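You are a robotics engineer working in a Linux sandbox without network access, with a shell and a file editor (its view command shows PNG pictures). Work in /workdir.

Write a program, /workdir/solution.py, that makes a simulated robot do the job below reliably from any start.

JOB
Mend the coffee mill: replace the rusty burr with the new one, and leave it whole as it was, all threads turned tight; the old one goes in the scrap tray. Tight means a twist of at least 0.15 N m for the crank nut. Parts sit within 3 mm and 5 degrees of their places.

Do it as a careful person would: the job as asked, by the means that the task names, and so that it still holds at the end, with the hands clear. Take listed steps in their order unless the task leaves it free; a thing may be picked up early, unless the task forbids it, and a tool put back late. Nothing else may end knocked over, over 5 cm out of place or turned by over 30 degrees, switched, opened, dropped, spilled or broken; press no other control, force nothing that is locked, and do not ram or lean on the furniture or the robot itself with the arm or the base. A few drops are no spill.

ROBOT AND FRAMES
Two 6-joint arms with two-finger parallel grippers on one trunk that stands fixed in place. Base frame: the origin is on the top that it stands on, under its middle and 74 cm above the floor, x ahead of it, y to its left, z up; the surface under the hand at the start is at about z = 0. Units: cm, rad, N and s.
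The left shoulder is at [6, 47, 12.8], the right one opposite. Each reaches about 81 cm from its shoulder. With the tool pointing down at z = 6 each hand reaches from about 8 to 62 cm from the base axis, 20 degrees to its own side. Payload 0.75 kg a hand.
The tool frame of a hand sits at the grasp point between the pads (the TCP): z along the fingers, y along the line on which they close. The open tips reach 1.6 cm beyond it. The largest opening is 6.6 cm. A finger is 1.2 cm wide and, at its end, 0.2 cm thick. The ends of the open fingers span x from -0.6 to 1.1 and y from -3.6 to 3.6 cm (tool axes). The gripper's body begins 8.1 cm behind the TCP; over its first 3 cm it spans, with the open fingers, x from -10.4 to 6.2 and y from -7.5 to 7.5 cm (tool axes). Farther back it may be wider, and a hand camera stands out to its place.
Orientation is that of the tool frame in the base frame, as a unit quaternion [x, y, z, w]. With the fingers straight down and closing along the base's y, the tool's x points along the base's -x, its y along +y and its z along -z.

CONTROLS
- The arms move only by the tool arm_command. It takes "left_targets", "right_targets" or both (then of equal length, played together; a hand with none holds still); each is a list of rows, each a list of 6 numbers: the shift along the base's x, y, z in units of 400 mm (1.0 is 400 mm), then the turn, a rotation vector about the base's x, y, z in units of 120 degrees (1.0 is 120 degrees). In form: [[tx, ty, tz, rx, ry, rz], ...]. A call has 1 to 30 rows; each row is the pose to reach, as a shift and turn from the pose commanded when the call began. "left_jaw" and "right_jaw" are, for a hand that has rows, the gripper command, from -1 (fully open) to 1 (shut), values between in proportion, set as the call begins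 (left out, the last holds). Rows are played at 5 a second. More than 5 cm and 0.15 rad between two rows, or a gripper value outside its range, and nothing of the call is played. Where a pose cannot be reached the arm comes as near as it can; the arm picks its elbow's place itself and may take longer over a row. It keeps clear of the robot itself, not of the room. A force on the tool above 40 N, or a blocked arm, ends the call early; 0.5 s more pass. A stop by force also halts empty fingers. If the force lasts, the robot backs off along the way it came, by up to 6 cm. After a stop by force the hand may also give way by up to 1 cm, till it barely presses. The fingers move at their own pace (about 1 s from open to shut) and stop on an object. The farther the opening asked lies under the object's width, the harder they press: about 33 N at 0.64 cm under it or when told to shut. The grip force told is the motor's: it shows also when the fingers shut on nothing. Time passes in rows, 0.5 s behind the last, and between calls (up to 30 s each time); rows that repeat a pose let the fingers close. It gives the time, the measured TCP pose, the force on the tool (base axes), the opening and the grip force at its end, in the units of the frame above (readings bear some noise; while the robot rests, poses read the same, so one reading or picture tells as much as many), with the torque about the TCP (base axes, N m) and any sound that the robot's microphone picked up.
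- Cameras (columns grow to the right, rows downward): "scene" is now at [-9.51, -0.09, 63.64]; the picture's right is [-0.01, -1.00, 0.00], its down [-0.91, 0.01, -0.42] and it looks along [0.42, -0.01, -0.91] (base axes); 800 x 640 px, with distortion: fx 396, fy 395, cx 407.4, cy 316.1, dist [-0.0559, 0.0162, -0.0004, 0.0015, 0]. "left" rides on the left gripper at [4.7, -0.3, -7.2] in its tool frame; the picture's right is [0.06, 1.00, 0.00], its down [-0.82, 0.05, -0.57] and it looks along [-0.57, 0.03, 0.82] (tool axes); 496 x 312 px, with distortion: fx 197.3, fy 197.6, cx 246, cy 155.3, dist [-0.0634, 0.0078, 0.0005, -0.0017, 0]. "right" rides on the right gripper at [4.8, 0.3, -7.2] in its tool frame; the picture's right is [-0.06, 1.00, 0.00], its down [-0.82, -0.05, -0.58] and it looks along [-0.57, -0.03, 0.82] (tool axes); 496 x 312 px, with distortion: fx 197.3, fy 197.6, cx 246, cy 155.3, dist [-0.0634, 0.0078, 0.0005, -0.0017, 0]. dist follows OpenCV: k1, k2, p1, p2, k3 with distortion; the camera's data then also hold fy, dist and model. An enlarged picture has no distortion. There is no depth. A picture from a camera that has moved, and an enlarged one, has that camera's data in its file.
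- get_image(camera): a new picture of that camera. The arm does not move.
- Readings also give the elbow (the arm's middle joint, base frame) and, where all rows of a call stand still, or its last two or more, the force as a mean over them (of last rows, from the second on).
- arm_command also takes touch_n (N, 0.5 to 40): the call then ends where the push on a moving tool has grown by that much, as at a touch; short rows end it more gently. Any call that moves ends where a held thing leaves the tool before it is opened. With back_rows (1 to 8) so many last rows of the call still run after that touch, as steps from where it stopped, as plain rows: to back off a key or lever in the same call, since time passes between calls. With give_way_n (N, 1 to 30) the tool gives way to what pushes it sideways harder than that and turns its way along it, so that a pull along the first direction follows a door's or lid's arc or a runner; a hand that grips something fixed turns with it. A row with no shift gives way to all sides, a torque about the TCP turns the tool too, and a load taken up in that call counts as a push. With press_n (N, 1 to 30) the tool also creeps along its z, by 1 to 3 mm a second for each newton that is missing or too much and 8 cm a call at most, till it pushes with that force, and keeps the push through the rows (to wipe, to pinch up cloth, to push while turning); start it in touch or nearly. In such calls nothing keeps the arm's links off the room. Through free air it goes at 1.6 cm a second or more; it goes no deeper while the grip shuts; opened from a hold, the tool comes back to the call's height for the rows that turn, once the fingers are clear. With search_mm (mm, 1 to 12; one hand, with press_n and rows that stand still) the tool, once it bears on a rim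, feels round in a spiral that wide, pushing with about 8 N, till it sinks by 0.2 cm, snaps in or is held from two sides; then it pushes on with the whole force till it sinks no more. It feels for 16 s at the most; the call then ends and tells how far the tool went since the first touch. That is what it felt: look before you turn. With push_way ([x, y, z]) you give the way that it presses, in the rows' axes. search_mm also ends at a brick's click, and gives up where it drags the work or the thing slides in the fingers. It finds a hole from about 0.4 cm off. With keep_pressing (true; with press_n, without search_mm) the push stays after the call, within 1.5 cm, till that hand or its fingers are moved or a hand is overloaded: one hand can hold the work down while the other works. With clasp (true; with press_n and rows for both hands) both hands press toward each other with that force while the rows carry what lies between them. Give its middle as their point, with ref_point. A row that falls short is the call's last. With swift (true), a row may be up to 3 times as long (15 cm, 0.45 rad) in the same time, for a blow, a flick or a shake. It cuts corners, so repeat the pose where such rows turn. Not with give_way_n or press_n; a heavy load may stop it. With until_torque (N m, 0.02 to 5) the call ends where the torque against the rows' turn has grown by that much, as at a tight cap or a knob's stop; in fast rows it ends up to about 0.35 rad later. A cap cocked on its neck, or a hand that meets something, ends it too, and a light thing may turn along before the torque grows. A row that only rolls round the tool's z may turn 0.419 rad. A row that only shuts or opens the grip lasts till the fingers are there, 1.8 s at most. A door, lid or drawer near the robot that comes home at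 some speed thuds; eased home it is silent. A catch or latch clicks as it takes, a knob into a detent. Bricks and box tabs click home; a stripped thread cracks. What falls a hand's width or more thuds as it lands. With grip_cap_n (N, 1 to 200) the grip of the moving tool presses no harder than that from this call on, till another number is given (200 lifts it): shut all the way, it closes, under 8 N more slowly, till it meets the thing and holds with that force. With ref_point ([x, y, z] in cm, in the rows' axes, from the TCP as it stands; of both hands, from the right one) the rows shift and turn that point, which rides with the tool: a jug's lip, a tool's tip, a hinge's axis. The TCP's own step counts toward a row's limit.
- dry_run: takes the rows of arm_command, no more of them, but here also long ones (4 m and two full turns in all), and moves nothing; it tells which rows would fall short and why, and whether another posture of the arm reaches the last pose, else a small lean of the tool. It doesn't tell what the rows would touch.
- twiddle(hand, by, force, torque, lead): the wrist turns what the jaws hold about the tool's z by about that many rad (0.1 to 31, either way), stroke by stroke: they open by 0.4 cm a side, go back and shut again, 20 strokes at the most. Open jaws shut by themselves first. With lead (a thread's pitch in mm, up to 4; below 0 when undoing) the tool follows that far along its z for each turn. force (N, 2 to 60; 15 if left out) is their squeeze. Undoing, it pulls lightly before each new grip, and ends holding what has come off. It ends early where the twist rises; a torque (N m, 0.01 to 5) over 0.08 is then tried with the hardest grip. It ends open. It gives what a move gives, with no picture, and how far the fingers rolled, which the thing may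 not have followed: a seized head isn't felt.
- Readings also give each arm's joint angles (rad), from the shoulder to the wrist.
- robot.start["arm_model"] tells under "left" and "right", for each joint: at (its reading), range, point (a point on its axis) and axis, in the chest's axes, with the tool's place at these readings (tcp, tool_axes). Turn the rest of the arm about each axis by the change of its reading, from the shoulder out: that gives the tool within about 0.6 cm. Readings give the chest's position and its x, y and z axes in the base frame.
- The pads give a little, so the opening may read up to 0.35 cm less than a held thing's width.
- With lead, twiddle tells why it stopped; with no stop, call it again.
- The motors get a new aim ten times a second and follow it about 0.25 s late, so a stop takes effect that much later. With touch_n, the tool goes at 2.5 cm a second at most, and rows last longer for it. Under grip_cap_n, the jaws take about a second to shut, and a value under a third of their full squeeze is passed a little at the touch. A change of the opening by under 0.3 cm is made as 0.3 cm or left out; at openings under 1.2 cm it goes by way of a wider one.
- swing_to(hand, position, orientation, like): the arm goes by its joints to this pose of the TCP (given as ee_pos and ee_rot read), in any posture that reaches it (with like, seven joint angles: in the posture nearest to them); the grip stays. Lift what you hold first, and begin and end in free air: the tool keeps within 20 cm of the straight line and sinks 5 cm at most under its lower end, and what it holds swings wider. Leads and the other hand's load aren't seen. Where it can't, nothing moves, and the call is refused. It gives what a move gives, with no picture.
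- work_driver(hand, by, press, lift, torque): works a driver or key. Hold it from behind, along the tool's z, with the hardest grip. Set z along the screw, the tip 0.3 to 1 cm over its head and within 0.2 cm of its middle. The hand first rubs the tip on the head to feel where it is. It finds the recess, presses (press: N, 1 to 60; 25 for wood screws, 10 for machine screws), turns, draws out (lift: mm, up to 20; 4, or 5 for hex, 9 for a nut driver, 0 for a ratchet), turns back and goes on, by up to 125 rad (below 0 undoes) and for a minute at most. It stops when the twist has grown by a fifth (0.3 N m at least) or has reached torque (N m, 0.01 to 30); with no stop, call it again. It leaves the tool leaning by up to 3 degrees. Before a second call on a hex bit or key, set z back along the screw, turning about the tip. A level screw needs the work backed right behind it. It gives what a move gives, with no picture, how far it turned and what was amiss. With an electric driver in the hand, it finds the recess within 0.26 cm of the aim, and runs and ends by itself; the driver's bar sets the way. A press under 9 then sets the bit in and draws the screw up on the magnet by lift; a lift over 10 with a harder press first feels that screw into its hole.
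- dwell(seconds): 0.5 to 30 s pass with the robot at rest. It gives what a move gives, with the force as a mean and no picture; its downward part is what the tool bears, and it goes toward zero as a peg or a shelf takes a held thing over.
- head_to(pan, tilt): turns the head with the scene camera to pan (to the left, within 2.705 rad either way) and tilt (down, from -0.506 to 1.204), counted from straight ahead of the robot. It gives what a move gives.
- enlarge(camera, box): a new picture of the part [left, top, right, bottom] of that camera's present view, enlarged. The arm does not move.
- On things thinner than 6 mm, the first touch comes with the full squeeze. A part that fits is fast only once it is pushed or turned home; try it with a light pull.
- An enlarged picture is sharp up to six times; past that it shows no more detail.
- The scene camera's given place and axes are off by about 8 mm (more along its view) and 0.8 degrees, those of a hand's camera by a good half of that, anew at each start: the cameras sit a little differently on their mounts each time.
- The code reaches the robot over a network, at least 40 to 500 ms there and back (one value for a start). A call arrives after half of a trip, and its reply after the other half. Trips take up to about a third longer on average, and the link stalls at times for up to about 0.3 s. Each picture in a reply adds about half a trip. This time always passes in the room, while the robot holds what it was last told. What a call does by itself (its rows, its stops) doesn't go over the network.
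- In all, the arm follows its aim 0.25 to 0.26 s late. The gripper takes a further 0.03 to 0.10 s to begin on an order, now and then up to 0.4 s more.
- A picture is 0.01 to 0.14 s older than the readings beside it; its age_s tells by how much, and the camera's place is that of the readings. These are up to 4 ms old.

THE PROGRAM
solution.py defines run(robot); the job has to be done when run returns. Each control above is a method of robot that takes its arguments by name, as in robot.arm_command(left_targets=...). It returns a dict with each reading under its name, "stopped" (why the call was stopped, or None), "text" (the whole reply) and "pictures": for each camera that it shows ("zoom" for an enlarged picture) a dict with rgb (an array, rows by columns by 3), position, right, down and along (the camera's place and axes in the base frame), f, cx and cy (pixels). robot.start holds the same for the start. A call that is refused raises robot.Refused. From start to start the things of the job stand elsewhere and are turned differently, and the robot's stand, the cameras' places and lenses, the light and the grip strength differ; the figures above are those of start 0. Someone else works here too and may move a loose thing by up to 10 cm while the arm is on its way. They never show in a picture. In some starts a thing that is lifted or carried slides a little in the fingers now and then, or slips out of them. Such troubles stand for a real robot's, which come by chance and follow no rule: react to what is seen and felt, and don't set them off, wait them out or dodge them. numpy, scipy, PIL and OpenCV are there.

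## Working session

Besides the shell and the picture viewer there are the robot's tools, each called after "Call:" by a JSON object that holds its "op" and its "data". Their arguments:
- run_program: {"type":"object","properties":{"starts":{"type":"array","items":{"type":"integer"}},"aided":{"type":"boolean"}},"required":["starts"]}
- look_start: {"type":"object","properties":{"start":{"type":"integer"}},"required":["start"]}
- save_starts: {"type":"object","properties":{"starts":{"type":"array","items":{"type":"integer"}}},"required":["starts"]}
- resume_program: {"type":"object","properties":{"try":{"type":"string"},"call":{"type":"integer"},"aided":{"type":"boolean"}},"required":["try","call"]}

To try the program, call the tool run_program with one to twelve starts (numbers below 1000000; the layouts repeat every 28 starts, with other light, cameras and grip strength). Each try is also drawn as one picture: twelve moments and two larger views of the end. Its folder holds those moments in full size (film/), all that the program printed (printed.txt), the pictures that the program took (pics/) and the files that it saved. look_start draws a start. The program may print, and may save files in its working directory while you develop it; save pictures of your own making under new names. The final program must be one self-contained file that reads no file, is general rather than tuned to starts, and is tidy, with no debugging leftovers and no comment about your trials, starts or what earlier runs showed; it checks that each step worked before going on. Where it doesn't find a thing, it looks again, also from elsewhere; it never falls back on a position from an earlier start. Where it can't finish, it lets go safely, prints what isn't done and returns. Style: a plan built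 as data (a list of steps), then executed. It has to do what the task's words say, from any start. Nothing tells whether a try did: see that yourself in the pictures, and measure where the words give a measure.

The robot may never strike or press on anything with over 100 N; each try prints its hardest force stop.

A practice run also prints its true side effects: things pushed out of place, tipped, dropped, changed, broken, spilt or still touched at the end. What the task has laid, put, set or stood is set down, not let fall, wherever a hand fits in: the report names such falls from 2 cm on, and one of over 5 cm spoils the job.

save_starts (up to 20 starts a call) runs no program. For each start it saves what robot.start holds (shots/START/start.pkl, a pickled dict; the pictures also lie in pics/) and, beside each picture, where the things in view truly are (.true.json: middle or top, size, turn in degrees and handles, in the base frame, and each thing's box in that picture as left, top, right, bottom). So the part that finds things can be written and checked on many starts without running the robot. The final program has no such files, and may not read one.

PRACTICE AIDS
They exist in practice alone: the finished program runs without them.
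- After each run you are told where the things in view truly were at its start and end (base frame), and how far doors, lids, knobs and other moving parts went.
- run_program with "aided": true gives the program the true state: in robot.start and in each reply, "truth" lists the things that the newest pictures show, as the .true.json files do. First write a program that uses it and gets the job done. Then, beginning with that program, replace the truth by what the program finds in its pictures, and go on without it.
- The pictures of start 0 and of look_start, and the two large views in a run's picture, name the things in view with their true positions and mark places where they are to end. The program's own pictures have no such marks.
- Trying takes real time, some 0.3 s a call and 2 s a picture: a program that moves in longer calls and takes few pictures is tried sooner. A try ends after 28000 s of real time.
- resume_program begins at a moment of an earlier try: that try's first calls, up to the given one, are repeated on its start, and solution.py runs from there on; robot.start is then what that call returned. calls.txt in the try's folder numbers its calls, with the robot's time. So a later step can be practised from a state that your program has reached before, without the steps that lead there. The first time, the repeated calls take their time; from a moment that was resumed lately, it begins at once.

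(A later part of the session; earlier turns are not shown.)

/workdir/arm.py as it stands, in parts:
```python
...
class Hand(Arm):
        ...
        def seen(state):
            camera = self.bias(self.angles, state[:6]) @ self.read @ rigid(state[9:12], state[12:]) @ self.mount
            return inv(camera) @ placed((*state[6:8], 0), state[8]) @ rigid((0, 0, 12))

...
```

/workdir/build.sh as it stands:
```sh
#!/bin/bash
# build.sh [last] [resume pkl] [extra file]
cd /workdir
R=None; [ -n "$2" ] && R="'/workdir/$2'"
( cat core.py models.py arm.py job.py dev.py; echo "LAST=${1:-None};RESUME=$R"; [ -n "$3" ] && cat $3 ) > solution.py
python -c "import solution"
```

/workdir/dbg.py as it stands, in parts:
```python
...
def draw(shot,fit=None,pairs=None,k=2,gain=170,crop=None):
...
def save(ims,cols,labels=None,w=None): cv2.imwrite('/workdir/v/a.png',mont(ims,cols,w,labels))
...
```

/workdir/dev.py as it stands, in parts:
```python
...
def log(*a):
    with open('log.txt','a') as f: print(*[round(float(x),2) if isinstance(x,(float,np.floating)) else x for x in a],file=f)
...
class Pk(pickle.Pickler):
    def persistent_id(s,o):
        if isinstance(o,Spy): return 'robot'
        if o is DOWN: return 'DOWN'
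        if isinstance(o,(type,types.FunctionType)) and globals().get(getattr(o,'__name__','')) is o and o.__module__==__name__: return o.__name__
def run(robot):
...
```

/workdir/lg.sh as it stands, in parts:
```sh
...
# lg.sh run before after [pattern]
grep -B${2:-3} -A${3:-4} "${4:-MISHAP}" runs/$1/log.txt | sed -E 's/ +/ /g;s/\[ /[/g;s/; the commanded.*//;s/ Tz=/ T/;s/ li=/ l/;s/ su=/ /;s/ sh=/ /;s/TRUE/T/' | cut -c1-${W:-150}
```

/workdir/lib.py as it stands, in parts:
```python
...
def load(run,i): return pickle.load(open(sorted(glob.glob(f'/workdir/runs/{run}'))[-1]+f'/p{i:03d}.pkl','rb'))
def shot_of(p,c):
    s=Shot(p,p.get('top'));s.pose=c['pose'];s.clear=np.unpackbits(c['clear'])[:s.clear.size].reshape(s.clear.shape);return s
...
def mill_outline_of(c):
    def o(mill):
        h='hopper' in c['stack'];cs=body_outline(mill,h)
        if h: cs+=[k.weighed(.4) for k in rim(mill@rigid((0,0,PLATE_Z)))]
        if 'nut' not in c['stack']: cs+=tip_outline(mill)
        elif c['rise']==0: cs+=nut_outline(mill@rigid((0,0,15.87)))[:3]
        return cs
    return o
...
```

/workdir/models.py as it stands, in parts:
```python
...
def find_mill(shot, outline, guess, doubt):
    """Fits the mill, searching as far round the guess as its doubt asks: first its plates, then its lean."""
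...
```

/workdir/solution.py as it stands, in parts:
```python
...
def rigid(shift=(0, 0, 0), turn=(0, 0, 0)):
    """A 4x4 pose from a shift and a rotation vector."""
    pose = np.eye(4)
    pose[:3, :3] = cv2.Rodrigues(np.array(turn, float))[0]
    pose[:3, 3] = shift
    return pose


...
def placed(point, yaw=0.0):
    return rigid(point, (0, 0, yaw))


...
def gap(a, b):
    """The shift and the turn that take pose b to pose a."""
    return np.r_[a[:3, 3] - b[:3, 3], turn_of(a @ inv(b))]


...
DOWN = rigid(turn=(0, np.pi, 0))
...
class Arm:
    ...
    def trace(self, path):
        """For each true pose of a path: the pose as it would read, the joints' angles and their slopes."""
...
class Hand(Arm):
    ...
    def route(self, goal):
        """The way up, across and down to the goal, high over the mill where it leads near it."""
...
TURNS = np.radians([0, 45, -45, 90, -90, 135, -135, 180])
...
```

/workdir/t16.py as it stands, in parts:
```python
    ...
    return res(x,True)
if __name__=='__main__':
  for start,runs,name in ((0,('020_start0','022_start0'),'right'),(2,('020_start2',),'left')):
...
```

View /workdir/runs/033_start105/film.png

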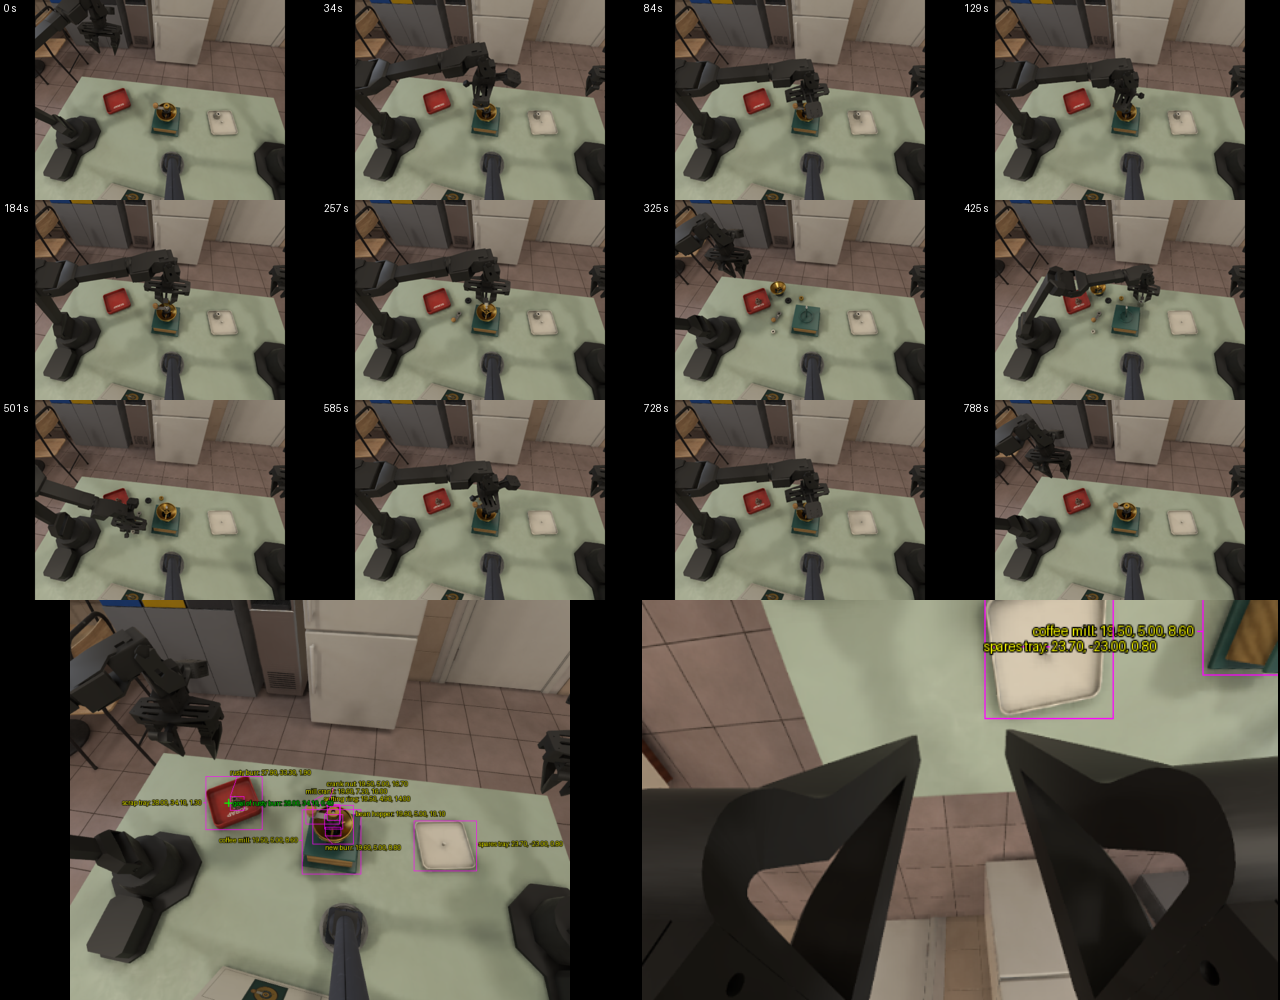

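```bash
cd /workdir && cp solution.py good_033.py; grep -A22 "p106 r loose" runs/032_start42/log.txt | grep TEXT | cut -c1-170 | head -8; echo; grep -v "TEXT.*short" runs/032_start50/log.txt > /tmp/l; grep -A70 "left the tool" /tmp/l | sed -E 's/ +/ /g;s/\[ /[/g;s/; the commanded.*//;s/TRUE/T/;s/F=.*o=/o=/' | cut -c1-140 | head -44
```

```text
 MISHAP stopped in row 5 (right hand): the held thing left the tool
 scene mill [15.3 5.43 0. ] -0.24
 new [(32.0, 9.0, 0.0726), (8.0, 22.0, 0.0542), (27.0, 16.0, 0.0507), (24.0, 34.0, 0.0501), (21.0, 19.0, 0.0419)]
 p57 s loose new burr r6 sh=0.48 sc=0.48 next=0.41 (112, 0) [30.28 10.51 1.99] y-115 T [18.2, -27.2, 1.9] y-108 t0 z0.4
 p58 s loose new burr r6 sh=0.29 sc=0.58 next=0.50 (180, 0) [6.22 19.3 3.07] y-0 T [18.2, -27.2, 1.9] y-108 t0 z0.4
 p59 s loose new burr r6 sh=0.49 sc=0.49 next=0.34 (112, 0) [30.28 10.51 2.01] y-115 T [18.2, -27.2, 1.9] y-108 t0 z0.4
 choose left [6.37 19.3 5.75] [0. 0.] 0.0 0.0 0.0
 p60 l loose new burr r4 sh=0.39 sc=0.58 next=0.54 (112, 0) [7.6 21.65 2.04] y-48 T [18.2, -27.2, 1.9] y-108 t0 z0.4
 choose left [6.88 20.87 5.75] [-0. 0.] 0.0 0.0 0.0
 p61 l loose new burr r4 sh=0.58 sc=0.59 next=0.54 (180, 0) [6.5 20.34 3.39] y0 T [18.2, -27.2, 1.9] y-108 t0 z0.4
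 choose left [7.23 20.36 3.62] [1.21 34.38] 0.0 0.0 0.0
 p62 l loose new burr r2 sh=0.31 sc=0.45 next=0.40 (112, 0) [7.21 22.07 2.19] y31 T [18.2, -27.2, 1.9] y-108 t0 z0.4
 at l c289 t=471 p=[7.11 20.37 3.57] err=[-0.12 0.01 -0.05 -0.08 -0.29 -0.01] o=5.3 g=0.1 
 shut l c290 t=473 p=[7.19 20.37 3.58] yaw=1 o=0.0 g=24.7 
 MISHAP the fingers missed the new burr
 scene mill [15.29 5.43 0. ] -0.23
 choose left [6.66 20.35 5.75] [-0. 0.] 0.0 0.0 0.0
 p64 l loose new burr r4 sh=0.38 sc=0.58 next=0.52 (112, 0) [8.45 19.93 2.09] y-80 T [18.2, -27.2, 1.9] y-108 t0 z0.4
 choose left [5.97 19.5 2.06] [9.86 31.66] 2.07 2.07 2.07
 p65 l loose new burr r2 sh=0.26 sc=0.43 next=0.32 (112, 0) [6.13 21.36 1.79] y16 T [18.2, -27.2, 1.9] y-108 t0 z0.4
 at l c307 t=499 p=[5.69 19.2 2.61] err=[-0.28 -0.3 0.55 -0.72 0.14 -0.73] o=3.6 g=3.4 
 MISHAP the fingers do not get round the new burr
 scene mill [15.3 5.43 0. ] -0.23
 choose left [7.44 19.73 5.75] [-0. 0.] 0.0 0.0 0.0
 p67 l loose new burr r4 sh=0.33 sc=0.54 next=0.53 (112, 0) [8.8 19.8 1.7] y-80 T [18.2, -27.2, 1.9] y-108 t0 z0.4
 p68 l loose new burr r14 sh=0.55 sc=0.75 next=0.69 (112, 0) [17.3 19.76 1.98] y73 T [18.2, -27.2, 1.9] y-108 t0 z0.4
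 choose left [18.57 19.41 5.75] [-0. 0.] 0.0 0.0 0.0
 p69 l loose new burr r4 sh=0.28 sc=0.41 next=0.40 up [20.99 18.69 0.13] y6 T [18.2, -27.2, 1.9] y-108 t0 z0.4
 p70 l loose new burr r14 sh=0.51 sc=0.62 next=0.60 (180, 0) [31.13 10.9 3.07] y-0 T [18.2, -27.2, 1.9] y-108 t0 z0.4
 choose left [31.28 10.89 5.75] [-0. 0.] 0.0 0.0 0.0
 p71 l loose new burr r4 sh=0.40 sc=0.40 next=0.33 up [28.44 7.15 -0.02] y-11 T [18.2, -27.2, 1.9] y-108 t0 z0.4
 p72 l loose new burr r14 sh=0.29 sc=0.50 next=0.47 (180, 0) [26.81 13.97 3.09] y0 T [18.2, -27.2, 1.9] y-108 t0 z0.4
 new [(8.0, 22.0, 0.0549), (27.0, 16.0, 0.0508), (25.0, 34.0, 0.05), (21.0, 19.0, 0.0417), (29.0, 7.0, 0.0281)]
 p74 s loose new burr r6 sh=0.36 sc=0.68 next=0.49 (180, 0) [6.47 19.45 2.97] y-0 T [18.2, -27.2, 1.9] y-108 t0 z0.4
 p75 s loose new burr r6 sh=0.40 sc=0.40 next=0.37 (112, 0) [28.72 13.99 1.94] y88 T [18.2, -27.2, 1.9] y-108 t0 z0.4
 p76 s loose new burr r6 sh=0.49 sc=0.65 next=0.62 (112, 0) [24.38 33.46 1.95] y136 T [18.2, -27.2, 1.9] y-108 t0 z0.4
 choose left [6.62 19.45 5.75] [0. 0.] 0.0 0.0 0.0
 p77 l loose new burr r4 sh=0.53 sc=0.56 next=0.55 (180, 0) [6.65 20.05 3.24] y-0 T [18.2, -27.2, 1.9] y-108 t0 z0.4
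 choose left [7.38 20.08 3.47] [2.4 34.38] 0.0 0.0 0.0
 p78 l loose new burr r2 sh=0.49 sc=0.53 next=0.45 (180, 0) [7.77 20.3 3.05] y-0 T [18.2, -27.2, 1.9] y-108 t0 z0.4
 at l c342 t=562 p=[7.51 20.14 3.53] err=[0.13 0.06 0.06 -0.2 -0.4 -0.07] o=5.3 g=0.0 
 shut l c343 t=564 p=[7.49 20.11 3.56] yaw=2 o=0.0 g=20.9 
 MISHAP the fingers missed the new burr
 scene mill [15.3 5.44 0. ] -0.24
```

```bash
cd /workdir && ./build.sh 16 && cp solution.py sol.py && cp good_033.py solution.py && cat > t40.py <<'E'
import sys,types,pickle,io
src=open('/workdir/sol.py').read()
G={'__name__':'solution'};exec(src,G);globals().update({k:v for k,v in G.items() if k!='__name__'})
class Fake:
    class Refused(Exception): pass
    def dry_run(s,**k): return {'text':''}
def loadjob(f):
    fk=Fake();u=pickle.Unpickler(open(f,'rb'));u.persistent_load=lambda k:fk if k=='robot' else G[k]
    r=u.load();fk.start=r[4];return r[0]
def put(h,goal):
    for read,a,_ in h.trace(h.route(goal)+[goal]*3): pass
    h.read,h.angles=read,a;h.aim=read
if __name__=='__main__':
    import glob
    job=loadjob(sorted(glob.glob('runs/032_start42/s1[0].pkl'))[0]);h=job.hands[1]
    G['dbg']=lambda *a:None
    for yaw in (42,):
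      tool=placed((36.1,-3.3,4.7),np.radians(yaw))@rigid(turn=(0,-.85,0))@DOWN
      put(h,tool);print(h.angles,gap(h.pose,tool))
      for t in TURNS:
        goal=placed((25,-20,6),t)@rigid(turn=(0,.6,0))@DOWN
        A=np.array([a for _,a,_ in h.trace(h.route(goal))]);print(np.degrees(t),A[:,4].min().round(2),A[:,4].argmin(),len(A),A[-1])
E
python t40.py
cat > t41.py <<'E'
import glob,re,numpy as np,collections
R=collections.defaultdict(list)
for f in sorted(glob.glob('/workdir/runs/03[0-9]*/log.txt')):
    for l in open(f):
        m=re.match(r'\s+p(\d+) (\w) loose (.*) r(\d+) sh=(\S+) sc=(\S+) .*?(up|\(.*?\)) \[(.*?)\] y\S+ TRUE \[(.*?)\] y\S+ t(\d+)',l)
        if not m: continue
        p=np.array(m[8].split(),float);t=np.array(m[9].split(','),float);d=np.linalg.norm((p-t)[:2])
        true=d<(4.5 if m[3] in('crank','hopper') else 3)
        up=int(m[10])<10 or (m[3] in('ring','sleeve') and int(m[10])>170)
        kind=('scene' if m[2]=='s' else 'hand', 'false' if not true else ('up' if up else 'fallen')+('' if up==(m[7]=='up') else '-wrong'))
        R[kind].append((float(m[6]),m[3],f.split('/')[-2],int(m[1])))
for k,v in sorted(R.items()):
    s=np.array([x[0] for x in v]);print(k,len(s),np.percentile(s,[0,5,25,50,75,95,100]).round(2))
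    if k[1]!='false': print('    ',sorted(v)[:7])
    else: print('    ',sorted(v)[-7:])
E
python t41.py
```

```text
[ 1.06  0.38  1.94 -1.61  0.24  1.82] [-0. -0.  0. -0.  0. -0.]
0.0 0.25 0 16 [0.73 0.34 1.82 0.37 1.47 0.6 ]
45.0 0.25 0 16 [0.92 0.44 1.65 0.05 1.65 0.12]
-45.0 0.25 0 16 [0.62 0.13 2.13 0.66 1.1  1.02]
90.0 0.25 0 16 [ 1.11  0.4   1.72 -0.28  1.57 -0.38]
-90.0 0.25 0 22 [ 0.7  -0.1   2.43  0.88  0.59  1.56]
135.0 0.22 2 16 [ 1.27  0.23  1.98 -0.57  1.28 -0.82]
-135.0 0.18 2 29 [ 1.05 -0.18  2.52 -0.63  0.26 -2.33]
180.0 0.2 2 23 [ 1.3   0.    2.31 -0.85  0.83 -1.26]
('hand', 'fallen') 4 [0.89 0.9  0.94 0.96 1.01 1.11 1.13]
     [(0.89, 'hopper', '032_start42', 91), (0.95, 'hopper', '032_start42', 92), (0.97, 'sleeve', '032_start42', 106), (1.13, 'sleeve', '032_start42', 105)]
('hand', 'fallen-wrong') 2 [0.5  0.5  0.52 0.54 0.56 0.58 0.58]
     [(0.5, 'new burr', '032_start42', 75), (0.58, 'new burr', '032_start42', 77)]
('hand', 'false') 24 [0.04 0.23 0.41 0.52 0.58 0.62 0.75]
     [(0.58, 'new burr', '032_start50', 60), (0.58, 'new burr', '032_start50', 64), (0.58, 'new burr', '032_start50', 83), (0.58, 'new burr', '032_start50', 87), (0.59, 'new burr', '032_start50', 61), (0.62, 'new burr', '032_start50', 70), (0.75, 'new burr', '032_start50', 68)]
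('hand', 'up') 243 [0.31 0.61 0.88 1.08 1.2  1.29 1.31]
     [(0.31, 'rusty burr', '030_start29', 107), (0.49, 'rusty burr', '030_start30', 54), (0.49, 'rusty burr', '030_start40', 57), (0.51, 'rusty burr', '031_start42', 61), (0.53, 'rusty burr', '030_start33', 56), (0.56, 'rusty burr', '030_start30', 52), (0.57, 'rusty burr', '031_start45', 54)]
('hand', 'up-wrong') 13 [0.26 0.4  0.52 0.57 0.6  0.64 0.64]
     [(0.26, 'new burr', '030_start33', 74), (0.5, 'rusty burr', '030_start29', 117), (0.52, 'rusty burr', '030_start29', 121), (0.52, 'rusty burr', '030_start29', 122), (0.55, 'rusty burr', '030_start29', 115), (0.55, 'rusty burr', '030_start29', 119), (0.57, 'rusty burr', '030_start29', 116)]
('scene', 'fallen') 2 [0.81 0.82 0.84 0.87 0.9  0.92 0.93]
     [(0.81, 'hopper', '032_start42', 90), (0.93, 'sleeve', '032_start42', 104)]
('scene', 'false') 71 [0.07 0.13 0.18 0.3  0.36 0.57 0.78]
     [(0.53, 'rusty burr', '030_start29', 129), (0.54, 'rusty burr', '030_start29', 124), (0.57, 'rusty burr', '030_start29', 131), (0.58, 'new burr', '032_start50', 58), (0.65, 'new burr', '032_start50', 76), (0.68, 'new burr', '032_start50', 74), (0.78, 'sleeve', '032_start42', 103)]
('scene', 'up') 27 [0.31 0.45 0.77 0.85 0.88 0.97 1.  ]
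     [(0.31, 'new burr', '030_start29', 11), (0.45, 'rusty burr', '030_start29', 128), (0.46, 'new burr', '030_start29', 15), (0.46, 'new burr', '030_start29', 34), (0.5, 'new burr', '030_start29', 50), (0.76, 'new burr', '031_start43', 14), (0.77, 'new burr', '031_start42', 10)]
('scene', 'up-wrong') 2 [0.74 0.74 0.76 0.78 0.79 0.81 0.81]
     [(0.74, 'rusty burr', '030_start29', 112), (0.81, 'rusty burr', '030_start30', 57)]
```

```bash
cd /workdir && cat > lq.sh <<'E'
#!/bin/bash
# lq.sh run : compact log
grep -v "TEXT.*short" runs/$1/log.txt | sed -E 's/ +/ /g;s/\[ /[/g;s/; the commanded.*//;s/TRUE/T/;s/F=.*o=/o=/;s/ sh=/ /;s/ su=/ /;s/ sc=/ S/;s/ next=/ n/;s/d=\[[^]]*\] //;s/ g=.*//' | cut -c1-${W:-140}
E
chmod +x lq.sh; ./lq.sh 032_start48 | sed -n '/STEP 8/,$p' | grep -v " mill [lr] 0\|^ at \|^ foot\|scene mill\|^ shut\|^ over\|^ in \|^ seat" | head -90
```

```text
STEP 8 install new burr call=210 t=404 pics=46
 choose right [33.84 -24.94 3.75] [4.34 0. ] 0.04 0.04 0.04
 p47 r loose new burr r3 0.82 S0.93 up [33.62 -24.98 -0.19] y5 
 choose right [33.77 -24.97 3.56] [4.59 0. ] 0.04 0.04 0.04
 p48 held new burr 0.72 109 [0.08 0.01 3.48] [-0.2 -0.4 -170.2] 
 choose right [26.87 -13.58 3.48] [0. 0.44] 15.4 15.4 15.4
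 MISHAP stopped in row 10 (right hand): the force on the tool passed its limit at 40 N (the readings are from after the stop)
 choose right [26.87 -13.58 3.48] [0. 0.44] 15.4 15.4 15.4
 p51 held new burr 0.77 116 [0.07 0. 3.51] [-0.2 -0.4 -170.3] 
 down r c234 t=435 p=[26.92 -13.59 3.33] err=[0.07 -0.01 -0.18 0.05 -0.03 -0.17] o=1.61
 p52 r loose new burr r2 0.82 S0.94 up [26.79 -13.56 -0.23] y-10 
 choose right [26.93 -13.58 3.75] [-9.75 0. ] 0.09 0.09 0.09
 p54 r loose new burr r3 0.81 S0.91 up [26.79 -13.6 -0.24] y-10 
 choose right [26.94 -13.62 3.51] [-9.74 0. ] 0.09 0.09 0.09
 p55 held new burr 0.75 119 [0.32 -0.01 3.61] [-0.8 -0.2 -172.1] 
 p56 held new burr 0.70 111 [0.34 0.01 3.52] [-0.6 -0.5 -172. ] 
 p58 held new burr 0.74 117 [0.33 0.01 3.53] [-0.7 -0.5 -172. ] 
 p59 held new burr 0.74 117 [0.33 0.01 3.53] [-0.5 -0.5 -172. ] 
 p60 see new burr 0.60 112 [19.7 0.06 7.27] [-0.5 -0.2 -0.1] 
 sits -0.01 -0.29
STEP 9 install hopper call=259 t=474 pics=60
 new [(16.0, -15.0, 0.2565), (20.0, -10.0, 0.1458), (34.0, -6.0, 0.08), (43.0, -11.0, 0.0502), (25.0, 21.0, 0.0371)]
 p62 s loose hopper r9 0.25 S0.31 n0.26 up [18.23 -8.41 0.03] y25 
 p63 s loose hopper r9 0.27 S0.32 n0.31 (180, 0) [17.55 -10.19 5.66] y-0 
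 p64 s loose hopper r9 0.45 S0.54 n0.26 (68, 0) [33.79 -12.61 2.99] y89 
 p65 s loose hopper r15 0.23 S0.29 n0.24 (68, 0) [23.23 -23.99 2.16] y16 
 p66 s loose hopper r15 0.42 S0.51 n0.30 (68, 0) [33.85 -12.6 2.89] y89 
 p67 s loose hopper r15 0.25 S0.25 n0.20 (68, 0) [21.93 19.46 2.31] y-179 
 p68 s loose hopper r15 0.30 S0.30 n0.25 (68, 0) [27.16 37.84 2.42] y-25 
 p69 s loose hopper r15 0.38 S0.47 n0.27 (68, 0) [16.89 -36.62 2.17] y167 
 p70 s loose hopper r15 0.35 S0.41 n0.41 up [18.32 -8.46 -0.08] y23 
 p71 s loose hopper r15 0.35 S0.40 n0.33 (68, 0) [3.36 1.95 2.37] y-61 
 p72 s loose hopper r15 0.35 S0.35 n0.32 (68, 0) [18.12 35.78 2.39] y45 
 p73 l loose hopper r14 0.36 S0.45 n0.35 (68, 0) [35.14 -9.64 2.43] y168 
 p74 r loose hopper r14 0.39 S0.44 n0.39 (180, 0) [37.84 -11.22 5.39] y0 
 MISHAP the hopper is not to be seen
 new [(16.0, -15.0, 0.2559), (20.0, -10.0, 0.1466), (34.0, -6.0, 0.0806), (43.0, -11.0, 0.0499), (25.0, 21.0, 0.0374)]
 p77 s loose hopper r9 0.26 S0.31 n0.27 up [18.24 -8.43 -0.01] y25 
 p78 s loose hopper r9 0.36 S0.34 n0.31 (68, 0) [18.61 -9.5 2.34] y-103 
 p79 s loose hopper r9 0.45 S0.54 n0.26 (68, 0) [33.81 -12.61 2.97] y89 
 p80 s loose hopper r15 0.24 S0.25 n0.22 up [26.86 -34.08 -0.04] y35 
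 p81 s loose hopper r15 0.41 S0.50 n0.29 (68, 0) [33.86 -12.61 2.88] y89 
 p82 s loose hopper r15 0.28 S0.28 n0.23 (68, 0) [22.15 19.43 2.4 ] y-179 
 p83 s loose hopper r15 0.29 S0.29 n0.24 (68, 0) [18.71 32.21 2.25] y91 
 p84 s loose hopper r15 0.38 S0.48 n0.28 (68, 0) [17.34 -36.23 2.23] y168 
 p85 s loose hopper r15 0.34 S0.41 n0.39 up [18.32 -8.46 -0.08] y24 
 p86 s loose hopper r15 0.37 S0.42 n0.35 (68, 0) [3.4 1.93 2.35] y-61 
 p87 s loose hopper r15 0.31 S0.31 n0.30 (68, 0) [19.42 36.3 2.39] y15 
 p88 l loose hopper r14 0.37 S0.40 n0.35 (68, 0) [33.96 -8.75 2.47] y168 
 p89 r loose hopper r14 0.37 S0.41 n0.34 (68, 0) [35.61 -8.2 2.27] y-17 
 MISHAP the hopper is not to be seen
 new [(16.0, -15.0, 0.2572), (20.0, -10.0, 0.1462), (34.0, -6.0, 0.0791), (43.0, -11.0, 0.0509), (25.0, 21.0, 0.0374)]
 p92 s loose hopper r9 0.25 S0.30 n0.27 up [18.24 -8.42 -0. ] y25 
 p93 s loose hopper r9 0.34 S0.32 n0.32 (68, 0) [18.6 -9.5 2.36] y-103 
 p94 s loose hopper r9 0.45 S0.54 n0.26 (68, 0) [33.79 -12.61 3. ] y89 
 p95 s loose hopper r15 0.21 S0.24 n0.24 (68, 0) [46.14 -32. 2.31] y-102 
 p96 s loose hopper r15 0.43 S0.52 n0.30 (68, 0) [33.84 -12.59 2.9 ] y89 
 p97 s loose hopper r15 0.25 S0.25 n0.21 (68, 0) [21.88 19.46 2.34] y-179 
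 p98 s loose hopper r15 0.30 S0.29 n0.29 (68, 0) [18.7 32.24 2.25] y91 
 p99 s loose hopper r15 0.38 S0.46 n0.29 (68, 0) [17.29 -36.22 2.22] y168 
 p100 s loose hopper r15 0.34 S0.41 n0.38 up [18.31 -8.46 -0.06] y24 
 p101 s loose hopper r15 0.36 S0.47 n0.37 (68, 0) [5.93 1.84 2.37] y-73 
 p102 s loose hopper r15 0.36 S0.35 n0.31 (68, 0) [18.15 35.8 2.37] y45 
 p103 l loose hopper r14 0.36 S0.35 n0.34 up [32.38 -3.69 -0.11] y-62 
 p104 r loose hopper r14 0.59 S0.64 n0.34 (68, 0) [33.5 -12.81 2.71] y90 
 choose right [36.67 -12.84 7.2 ] [0. 0.] 0.0 0.0 0.0
 p105 r loose hopper r4 0.46 S0.75 n0.24 (68, 0) [33.82 -12.79 2.34] y90 
 choose right [38.35 -12.78 4.4 ] [0.03 34.38] 0.0 0.0 0.0
 p106 r loose hopper r2 0.57 S0.87 n0.34 (68, 0) [33.76 -12.63 2.36] y88 
 anew [-0.05 0.03 -0.03]
 choose right [29. -13.64 4.98] [-0.09 33.73] 16.67 16.67 16.67
 down r c341 t=724 p=[28.97 -13.65 5.32] err=[-0.03 -0.01 0.34 0.3 -0.27 0.36] o=1.75
 choose right [29.33 -13.53 7.2 ] [29.89 0. ] 0.26 0.26 0.26
 p108 r loose hopper r4 0.72 S1.12 n0.47 up [29.17 -13.62 0.03] y-3 
 choose right [29.32 -13.63 5.23] [-3.2 0. ] 0.03 0.03 0.03
 p109 r loose hopper r2 0.73 S1.13 n0.54 up [29.22 -13.63 0. ] y-3 
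 p110 held hopper 0.70 111 [-0.08 0.05 5.05] [1.3 -0.6 -179.7] 
 p111 held hopper 0.74 117 [-0.08 0.03 5.05] [1.3 -0.5 -179.6] 
 p113 held hopper 0.72 117 [-0.11 0.02 5.55] [1.5 -0.1 179.6] 
 p114 held hopper 0.73 118 [-0.1 0.03 5.55] [1.5 -0.3 179.9] 
 p115 see hopper 0.64 165 [19.54 0.22 7.32] [-0.2 -0.2 0. ] 
 sits 0.05 0.13
STEP 10 install sleeve call=373 t=780 pics=115
 new [(16.0, -15.0, 0.2544), (20.0, -10.0, 0.1458), (34.0, -6.0, 0.0779), (25.0, 21.0, 0.0381), (22.0, 36.0, 0.0363)]
 p117 s loose sleeve r5 0.57 S0.75 n0.48 (90, 0) [19.65 -13.23 0.92] y159 
 p118 s loose sleeve r5 0.40 S0.61 n0.51 (90, 0) [19.36 -8.13 0.91] y25 
 p119 s loose sleeve r5 0.77 S1.12 n0.91 up [32.76 -6.42 0.56] y-0 
 choose right [32.91 -6.42 4.05] [0. 0.] 0.0 0.0 0.0
 p120 r loose sleeve r4 0.94 S1.27 n0.76 up [32.78 -6.45 -0.08] y0 
 choose right [32.93 -6.45 1.97] [0. 0.] 0.0 0.0 0.0
```

```bash
cd /workdir && ./lq.sh 032_start42 | sed -n '/STEP 8/,$p' | grep -v " mill [lr] 0\|^ at \|^ foot\|scene mill\|^ over\|^ in \|^ seat" | sed -n 8,48p
```

```text
 MISHAP stopped in row 11 (right hand): the force on the tool passed its limit at 40 N (the readings are from after the stop)
 choose right [10.08 -18.39 3.73] [0. 0.98] 21.71 21.71 21.71
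 p74 held new burr 0.82 125 [0.15 0. 3.7 ] [-0.8 -0.2 179.2] T [9.9, -18.5, 4.5] y-119 t1 z3.0
 down r c280 t=494 p=[10.02 -18.06 4.3 ] err=[-0.08 0.34 0.6 1.33 -0.2 -0.32] o=1.64
 p75 r loose new burr r2 0.41 S0.50 up [9.33 -17.54 -0.05] y-12 T [9.8, -18.1, 2.1] y-116 t21 z-0.2
 choose right [10.15 -18.4 5.75] [0.53 0. ] 0.0 0.0 0.0
 p77 r loose new burr r4 0.50 S0.58 n0.57 up [9.33 -17.57 0.11] y5 T [9.8, -18.1, 2.1] y-116 t21 z-0.2
 choose right [9.48 -17.56 3.86] [4.84 0. ] 0.04 0.04 0.04
 shut r c293 t=515 p=[9.4 -17.53 4.03] yaw=5 o=1.61
 p78 held new burr 0.30 45 [0.25 -0.03 3.37] [0.9 0.5 -173.9] T [9.6, -17.8, 4.9] y-106 t15 z2.7
 p78 held new burr 0.30 47 [0.25 -0.03 3.36] [1.2 0.5 -174.1] T [9.6, -17.8, 4.9] y-106 t15 z2.7
 choose right [18.89 -10.41 3.86] [-0. 0.45] 20.46 20.46 20.46
 p80 held new burr 0.30 46 [-0.01 -0.04 4.07] [0.2 0.2 -171. ] T [19.3, -10.4, 4.4] y-111 t16 z2.2
 p80 held new burr 0.31 48 [0.44 -0.07 3.21] [-0.7 1.3 -178.5] T [19.3, -10.4, 4.4] y-111 t16 z2.2
 down r c301 t=527 p=[19.05 -10.18 3.89] err=[0.16 0.24 0.04 0.7 -0.46 -0.07] o=1.6
 choose right [18.95 -10.4 5.75] [-0.04 0. ] 0.0 0.0 0.0
 p81 r loose new burr r4 0.87 S0.97 n0.50 up [19.25 -10.05 -0.3 ] y10 T [19.3, -10.3, 1.5] y-110 t0 z0.0
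 choose right [19.39 -10.03 3.45] [9.73 0. ] 0.08 0.08 0.08
 shut r c310 t=540 p=[19.38 -9.97 3.55] yaw=10 o=1.64
 p82 held new burr 0.76 118 [0.17 0.01 3.7 ] [-0.6 -0.3 179.2] T [19.2, -10.4, 4.4] y-109 t0 z2.9
 p83 held new burr 0.82 128 [0.16 0.01 3.76] [-0.9 -0.2 179.2] T [14.0, 2.0, 21.1] y-131 t1 z19.5
 p85 held new burr 0.83 128 [0.15 0.01 3.76] [-0.8 -0.3 179.1] T [13.4, 1.3, 19.6] y-130 t1 z18.1
 p86 held new burr 0.83 128 [0.1 0.01 3.73] [0.4 -0.3 174.5] T [13.4, 1.3, 18.1] y-126 t2 z16.5
 p87 see new burr 0.64 120 [13.17 1.55 7. ] [-0.1 -0.2 -11.2] T [13.5, 1.3, 8.8] y-130 t0 z7.3
 sits -0.24 -0.18
STEP 9 install hopper call=328 t=572 pics=87
 new [(8.0, -15.0, 0.2654), (31.0, -15.0, 0.0985), (35.0, -3.0, 0.0714), (13.0, -20.0, 0.0484), (24.0, 32.0, 0.0425)]
 p89 s loose hopper r9 0.31 S0.30 n0.19 (68, 0) [15.12 -19.31 2.31] y-103 T [27.1, -16.4, 3.3] y91 t69 z-3.4
 p90 s loose hopper r9 0.47 S0.81 n0.28 (68, 0) [23.75 -16.65 2.09] y105 T [27.1, -16.4, 3.3] y91 t69 z-3.4
 choose right [26.78 -15.89 7.2 ] [-0. 0.] 0.0 0.0 0.0
 p91 r loose hopper r4 0.51 S0.89 n0.30 (68, 0) [24.31 -16.64 2.33] y104 T [27.1, -16.4, 3.3] y91 t69 z-3.4
 choose right [28.74 -15.55 4.32] [13.88 34.38] 0.02 0.02 0.02
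 p92 r loose hopper r2 0.59 S0.95 n0.35 (68, 0) [24.31 -16.66 2.2 ] y104 T [27.1, -16.4, 3.3] y91 t69 z-3.4
 anew [-0.02 -0.04 -0.07]
 shut r c342 t=603 p=[28.74 -15.55 4.18] yaw=14 o=1.63
 choose right [27.45 0.03 4.99] [0.03 34.98] 27.18 27.18 27.18
 down r c348 t=612 p=[27.35 0.07 5.32] err=[-0.1 0.04 0.33 0.08 -0.16 0.37] o=1.62
 choose right [27.73 0.07 7.2 ] [29.97 0. ] 0.26 0.26 0.26
 p94 r loose hopper r4 0.72 S1.11 n0.47 up [27.12 0.05 0.06] y-28 T [27.5, -0.3, 2.8] y63 t0 z0.0
 choose right [27.25 -0.02 5.26] [-27.67 0. ] 0.24 0.24 0.24
 p95 r loose hopper r2 0.78 S1.18 n0.56 up [27.1 0.03 0.08] y-27 T [27.5, -0.3, 2.8] y63 t0 z0.0
```

```bash
cd /workdir && cat > t42.py <<'E'
from lib import *
ims=[]
for i in (26,28):
    p=load('032_start46',i);c=[c for c in p['calls'] if c['kind']=='mill'][0];s=shot_of(p,c)
    f=find_mill(s,mill_outline_of(c),c['guess'],c['doubt']);print(f.share,[round(float(h.sum()/max(k.seen.sum(),1)),2) for h,k in zip(np.split(f.hits,np.cumsum([len(k.points) for _,k in f.pairs])),[k for _,k in f.pairs])])
    ims.append(draw(s,f,k=1))
ims.append(cv2.imread(sorted(glob.glob('runs/032_start48/film/*'))[-3]))
save(ims,3,w=560)
E
python t42.py; ls runs/032_start48/film; ./lq.sh 032_start48 | sed -n '/STEP 10/,$p' | grep -B6 -A1 "MISHAP the sleeve"
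```

```text
0.8762643783076995 [0.33, 1.0, 0.94, 1.0, 0.0, 0.0, 0.0, 0.0, 0.4, 0.88, 0.28, 0.0, 0.74, 0.61]
0.5537498965070261 [0.14, 0.99, 1.0, 1.0, 0.0, 0.38, 0.0, 0.0, 0.15, 0.31, 0.87, 0.94, 0.78, 0.65]
00_0s.png
01_78s.png
02_172s.png
03_308s.png
04_478s.png
05_626s.png
06_754s.png
07_906s.png
08_1000s.png
09_1055s.png
10_1114s.png
11_1145s.png
 p125 held sleeve 0.71 65 [-0.01 0.01 2.07] [-2.1 -0. -180. ] 
 in r c403 t=830 p=[19.49 0.2 18.86] err=[0.06 0.08 0.48 0.75 2.29 0.01] o=1.61
 foot [-0.02 0.11 16.82] [2.29 -0.74]
 p126 held sleeve 0.70 63 [-0.01 0.01 2.07] [-2. -0. -180.] 
 in r c405 t=833 p=[19.37 0.16 18.66] err=[-0.06 0.04 0.68 0.77 -0.14 -0.1 ] o=1.61
 foot [-0.05 0.07 16.62] [-0.14 -0.77]
 MISHAP the sleeve does not go over the spindle
 choose right [31.52 -10.4 2.07] [0. 2.04] 16.63 16.63 16.63
```

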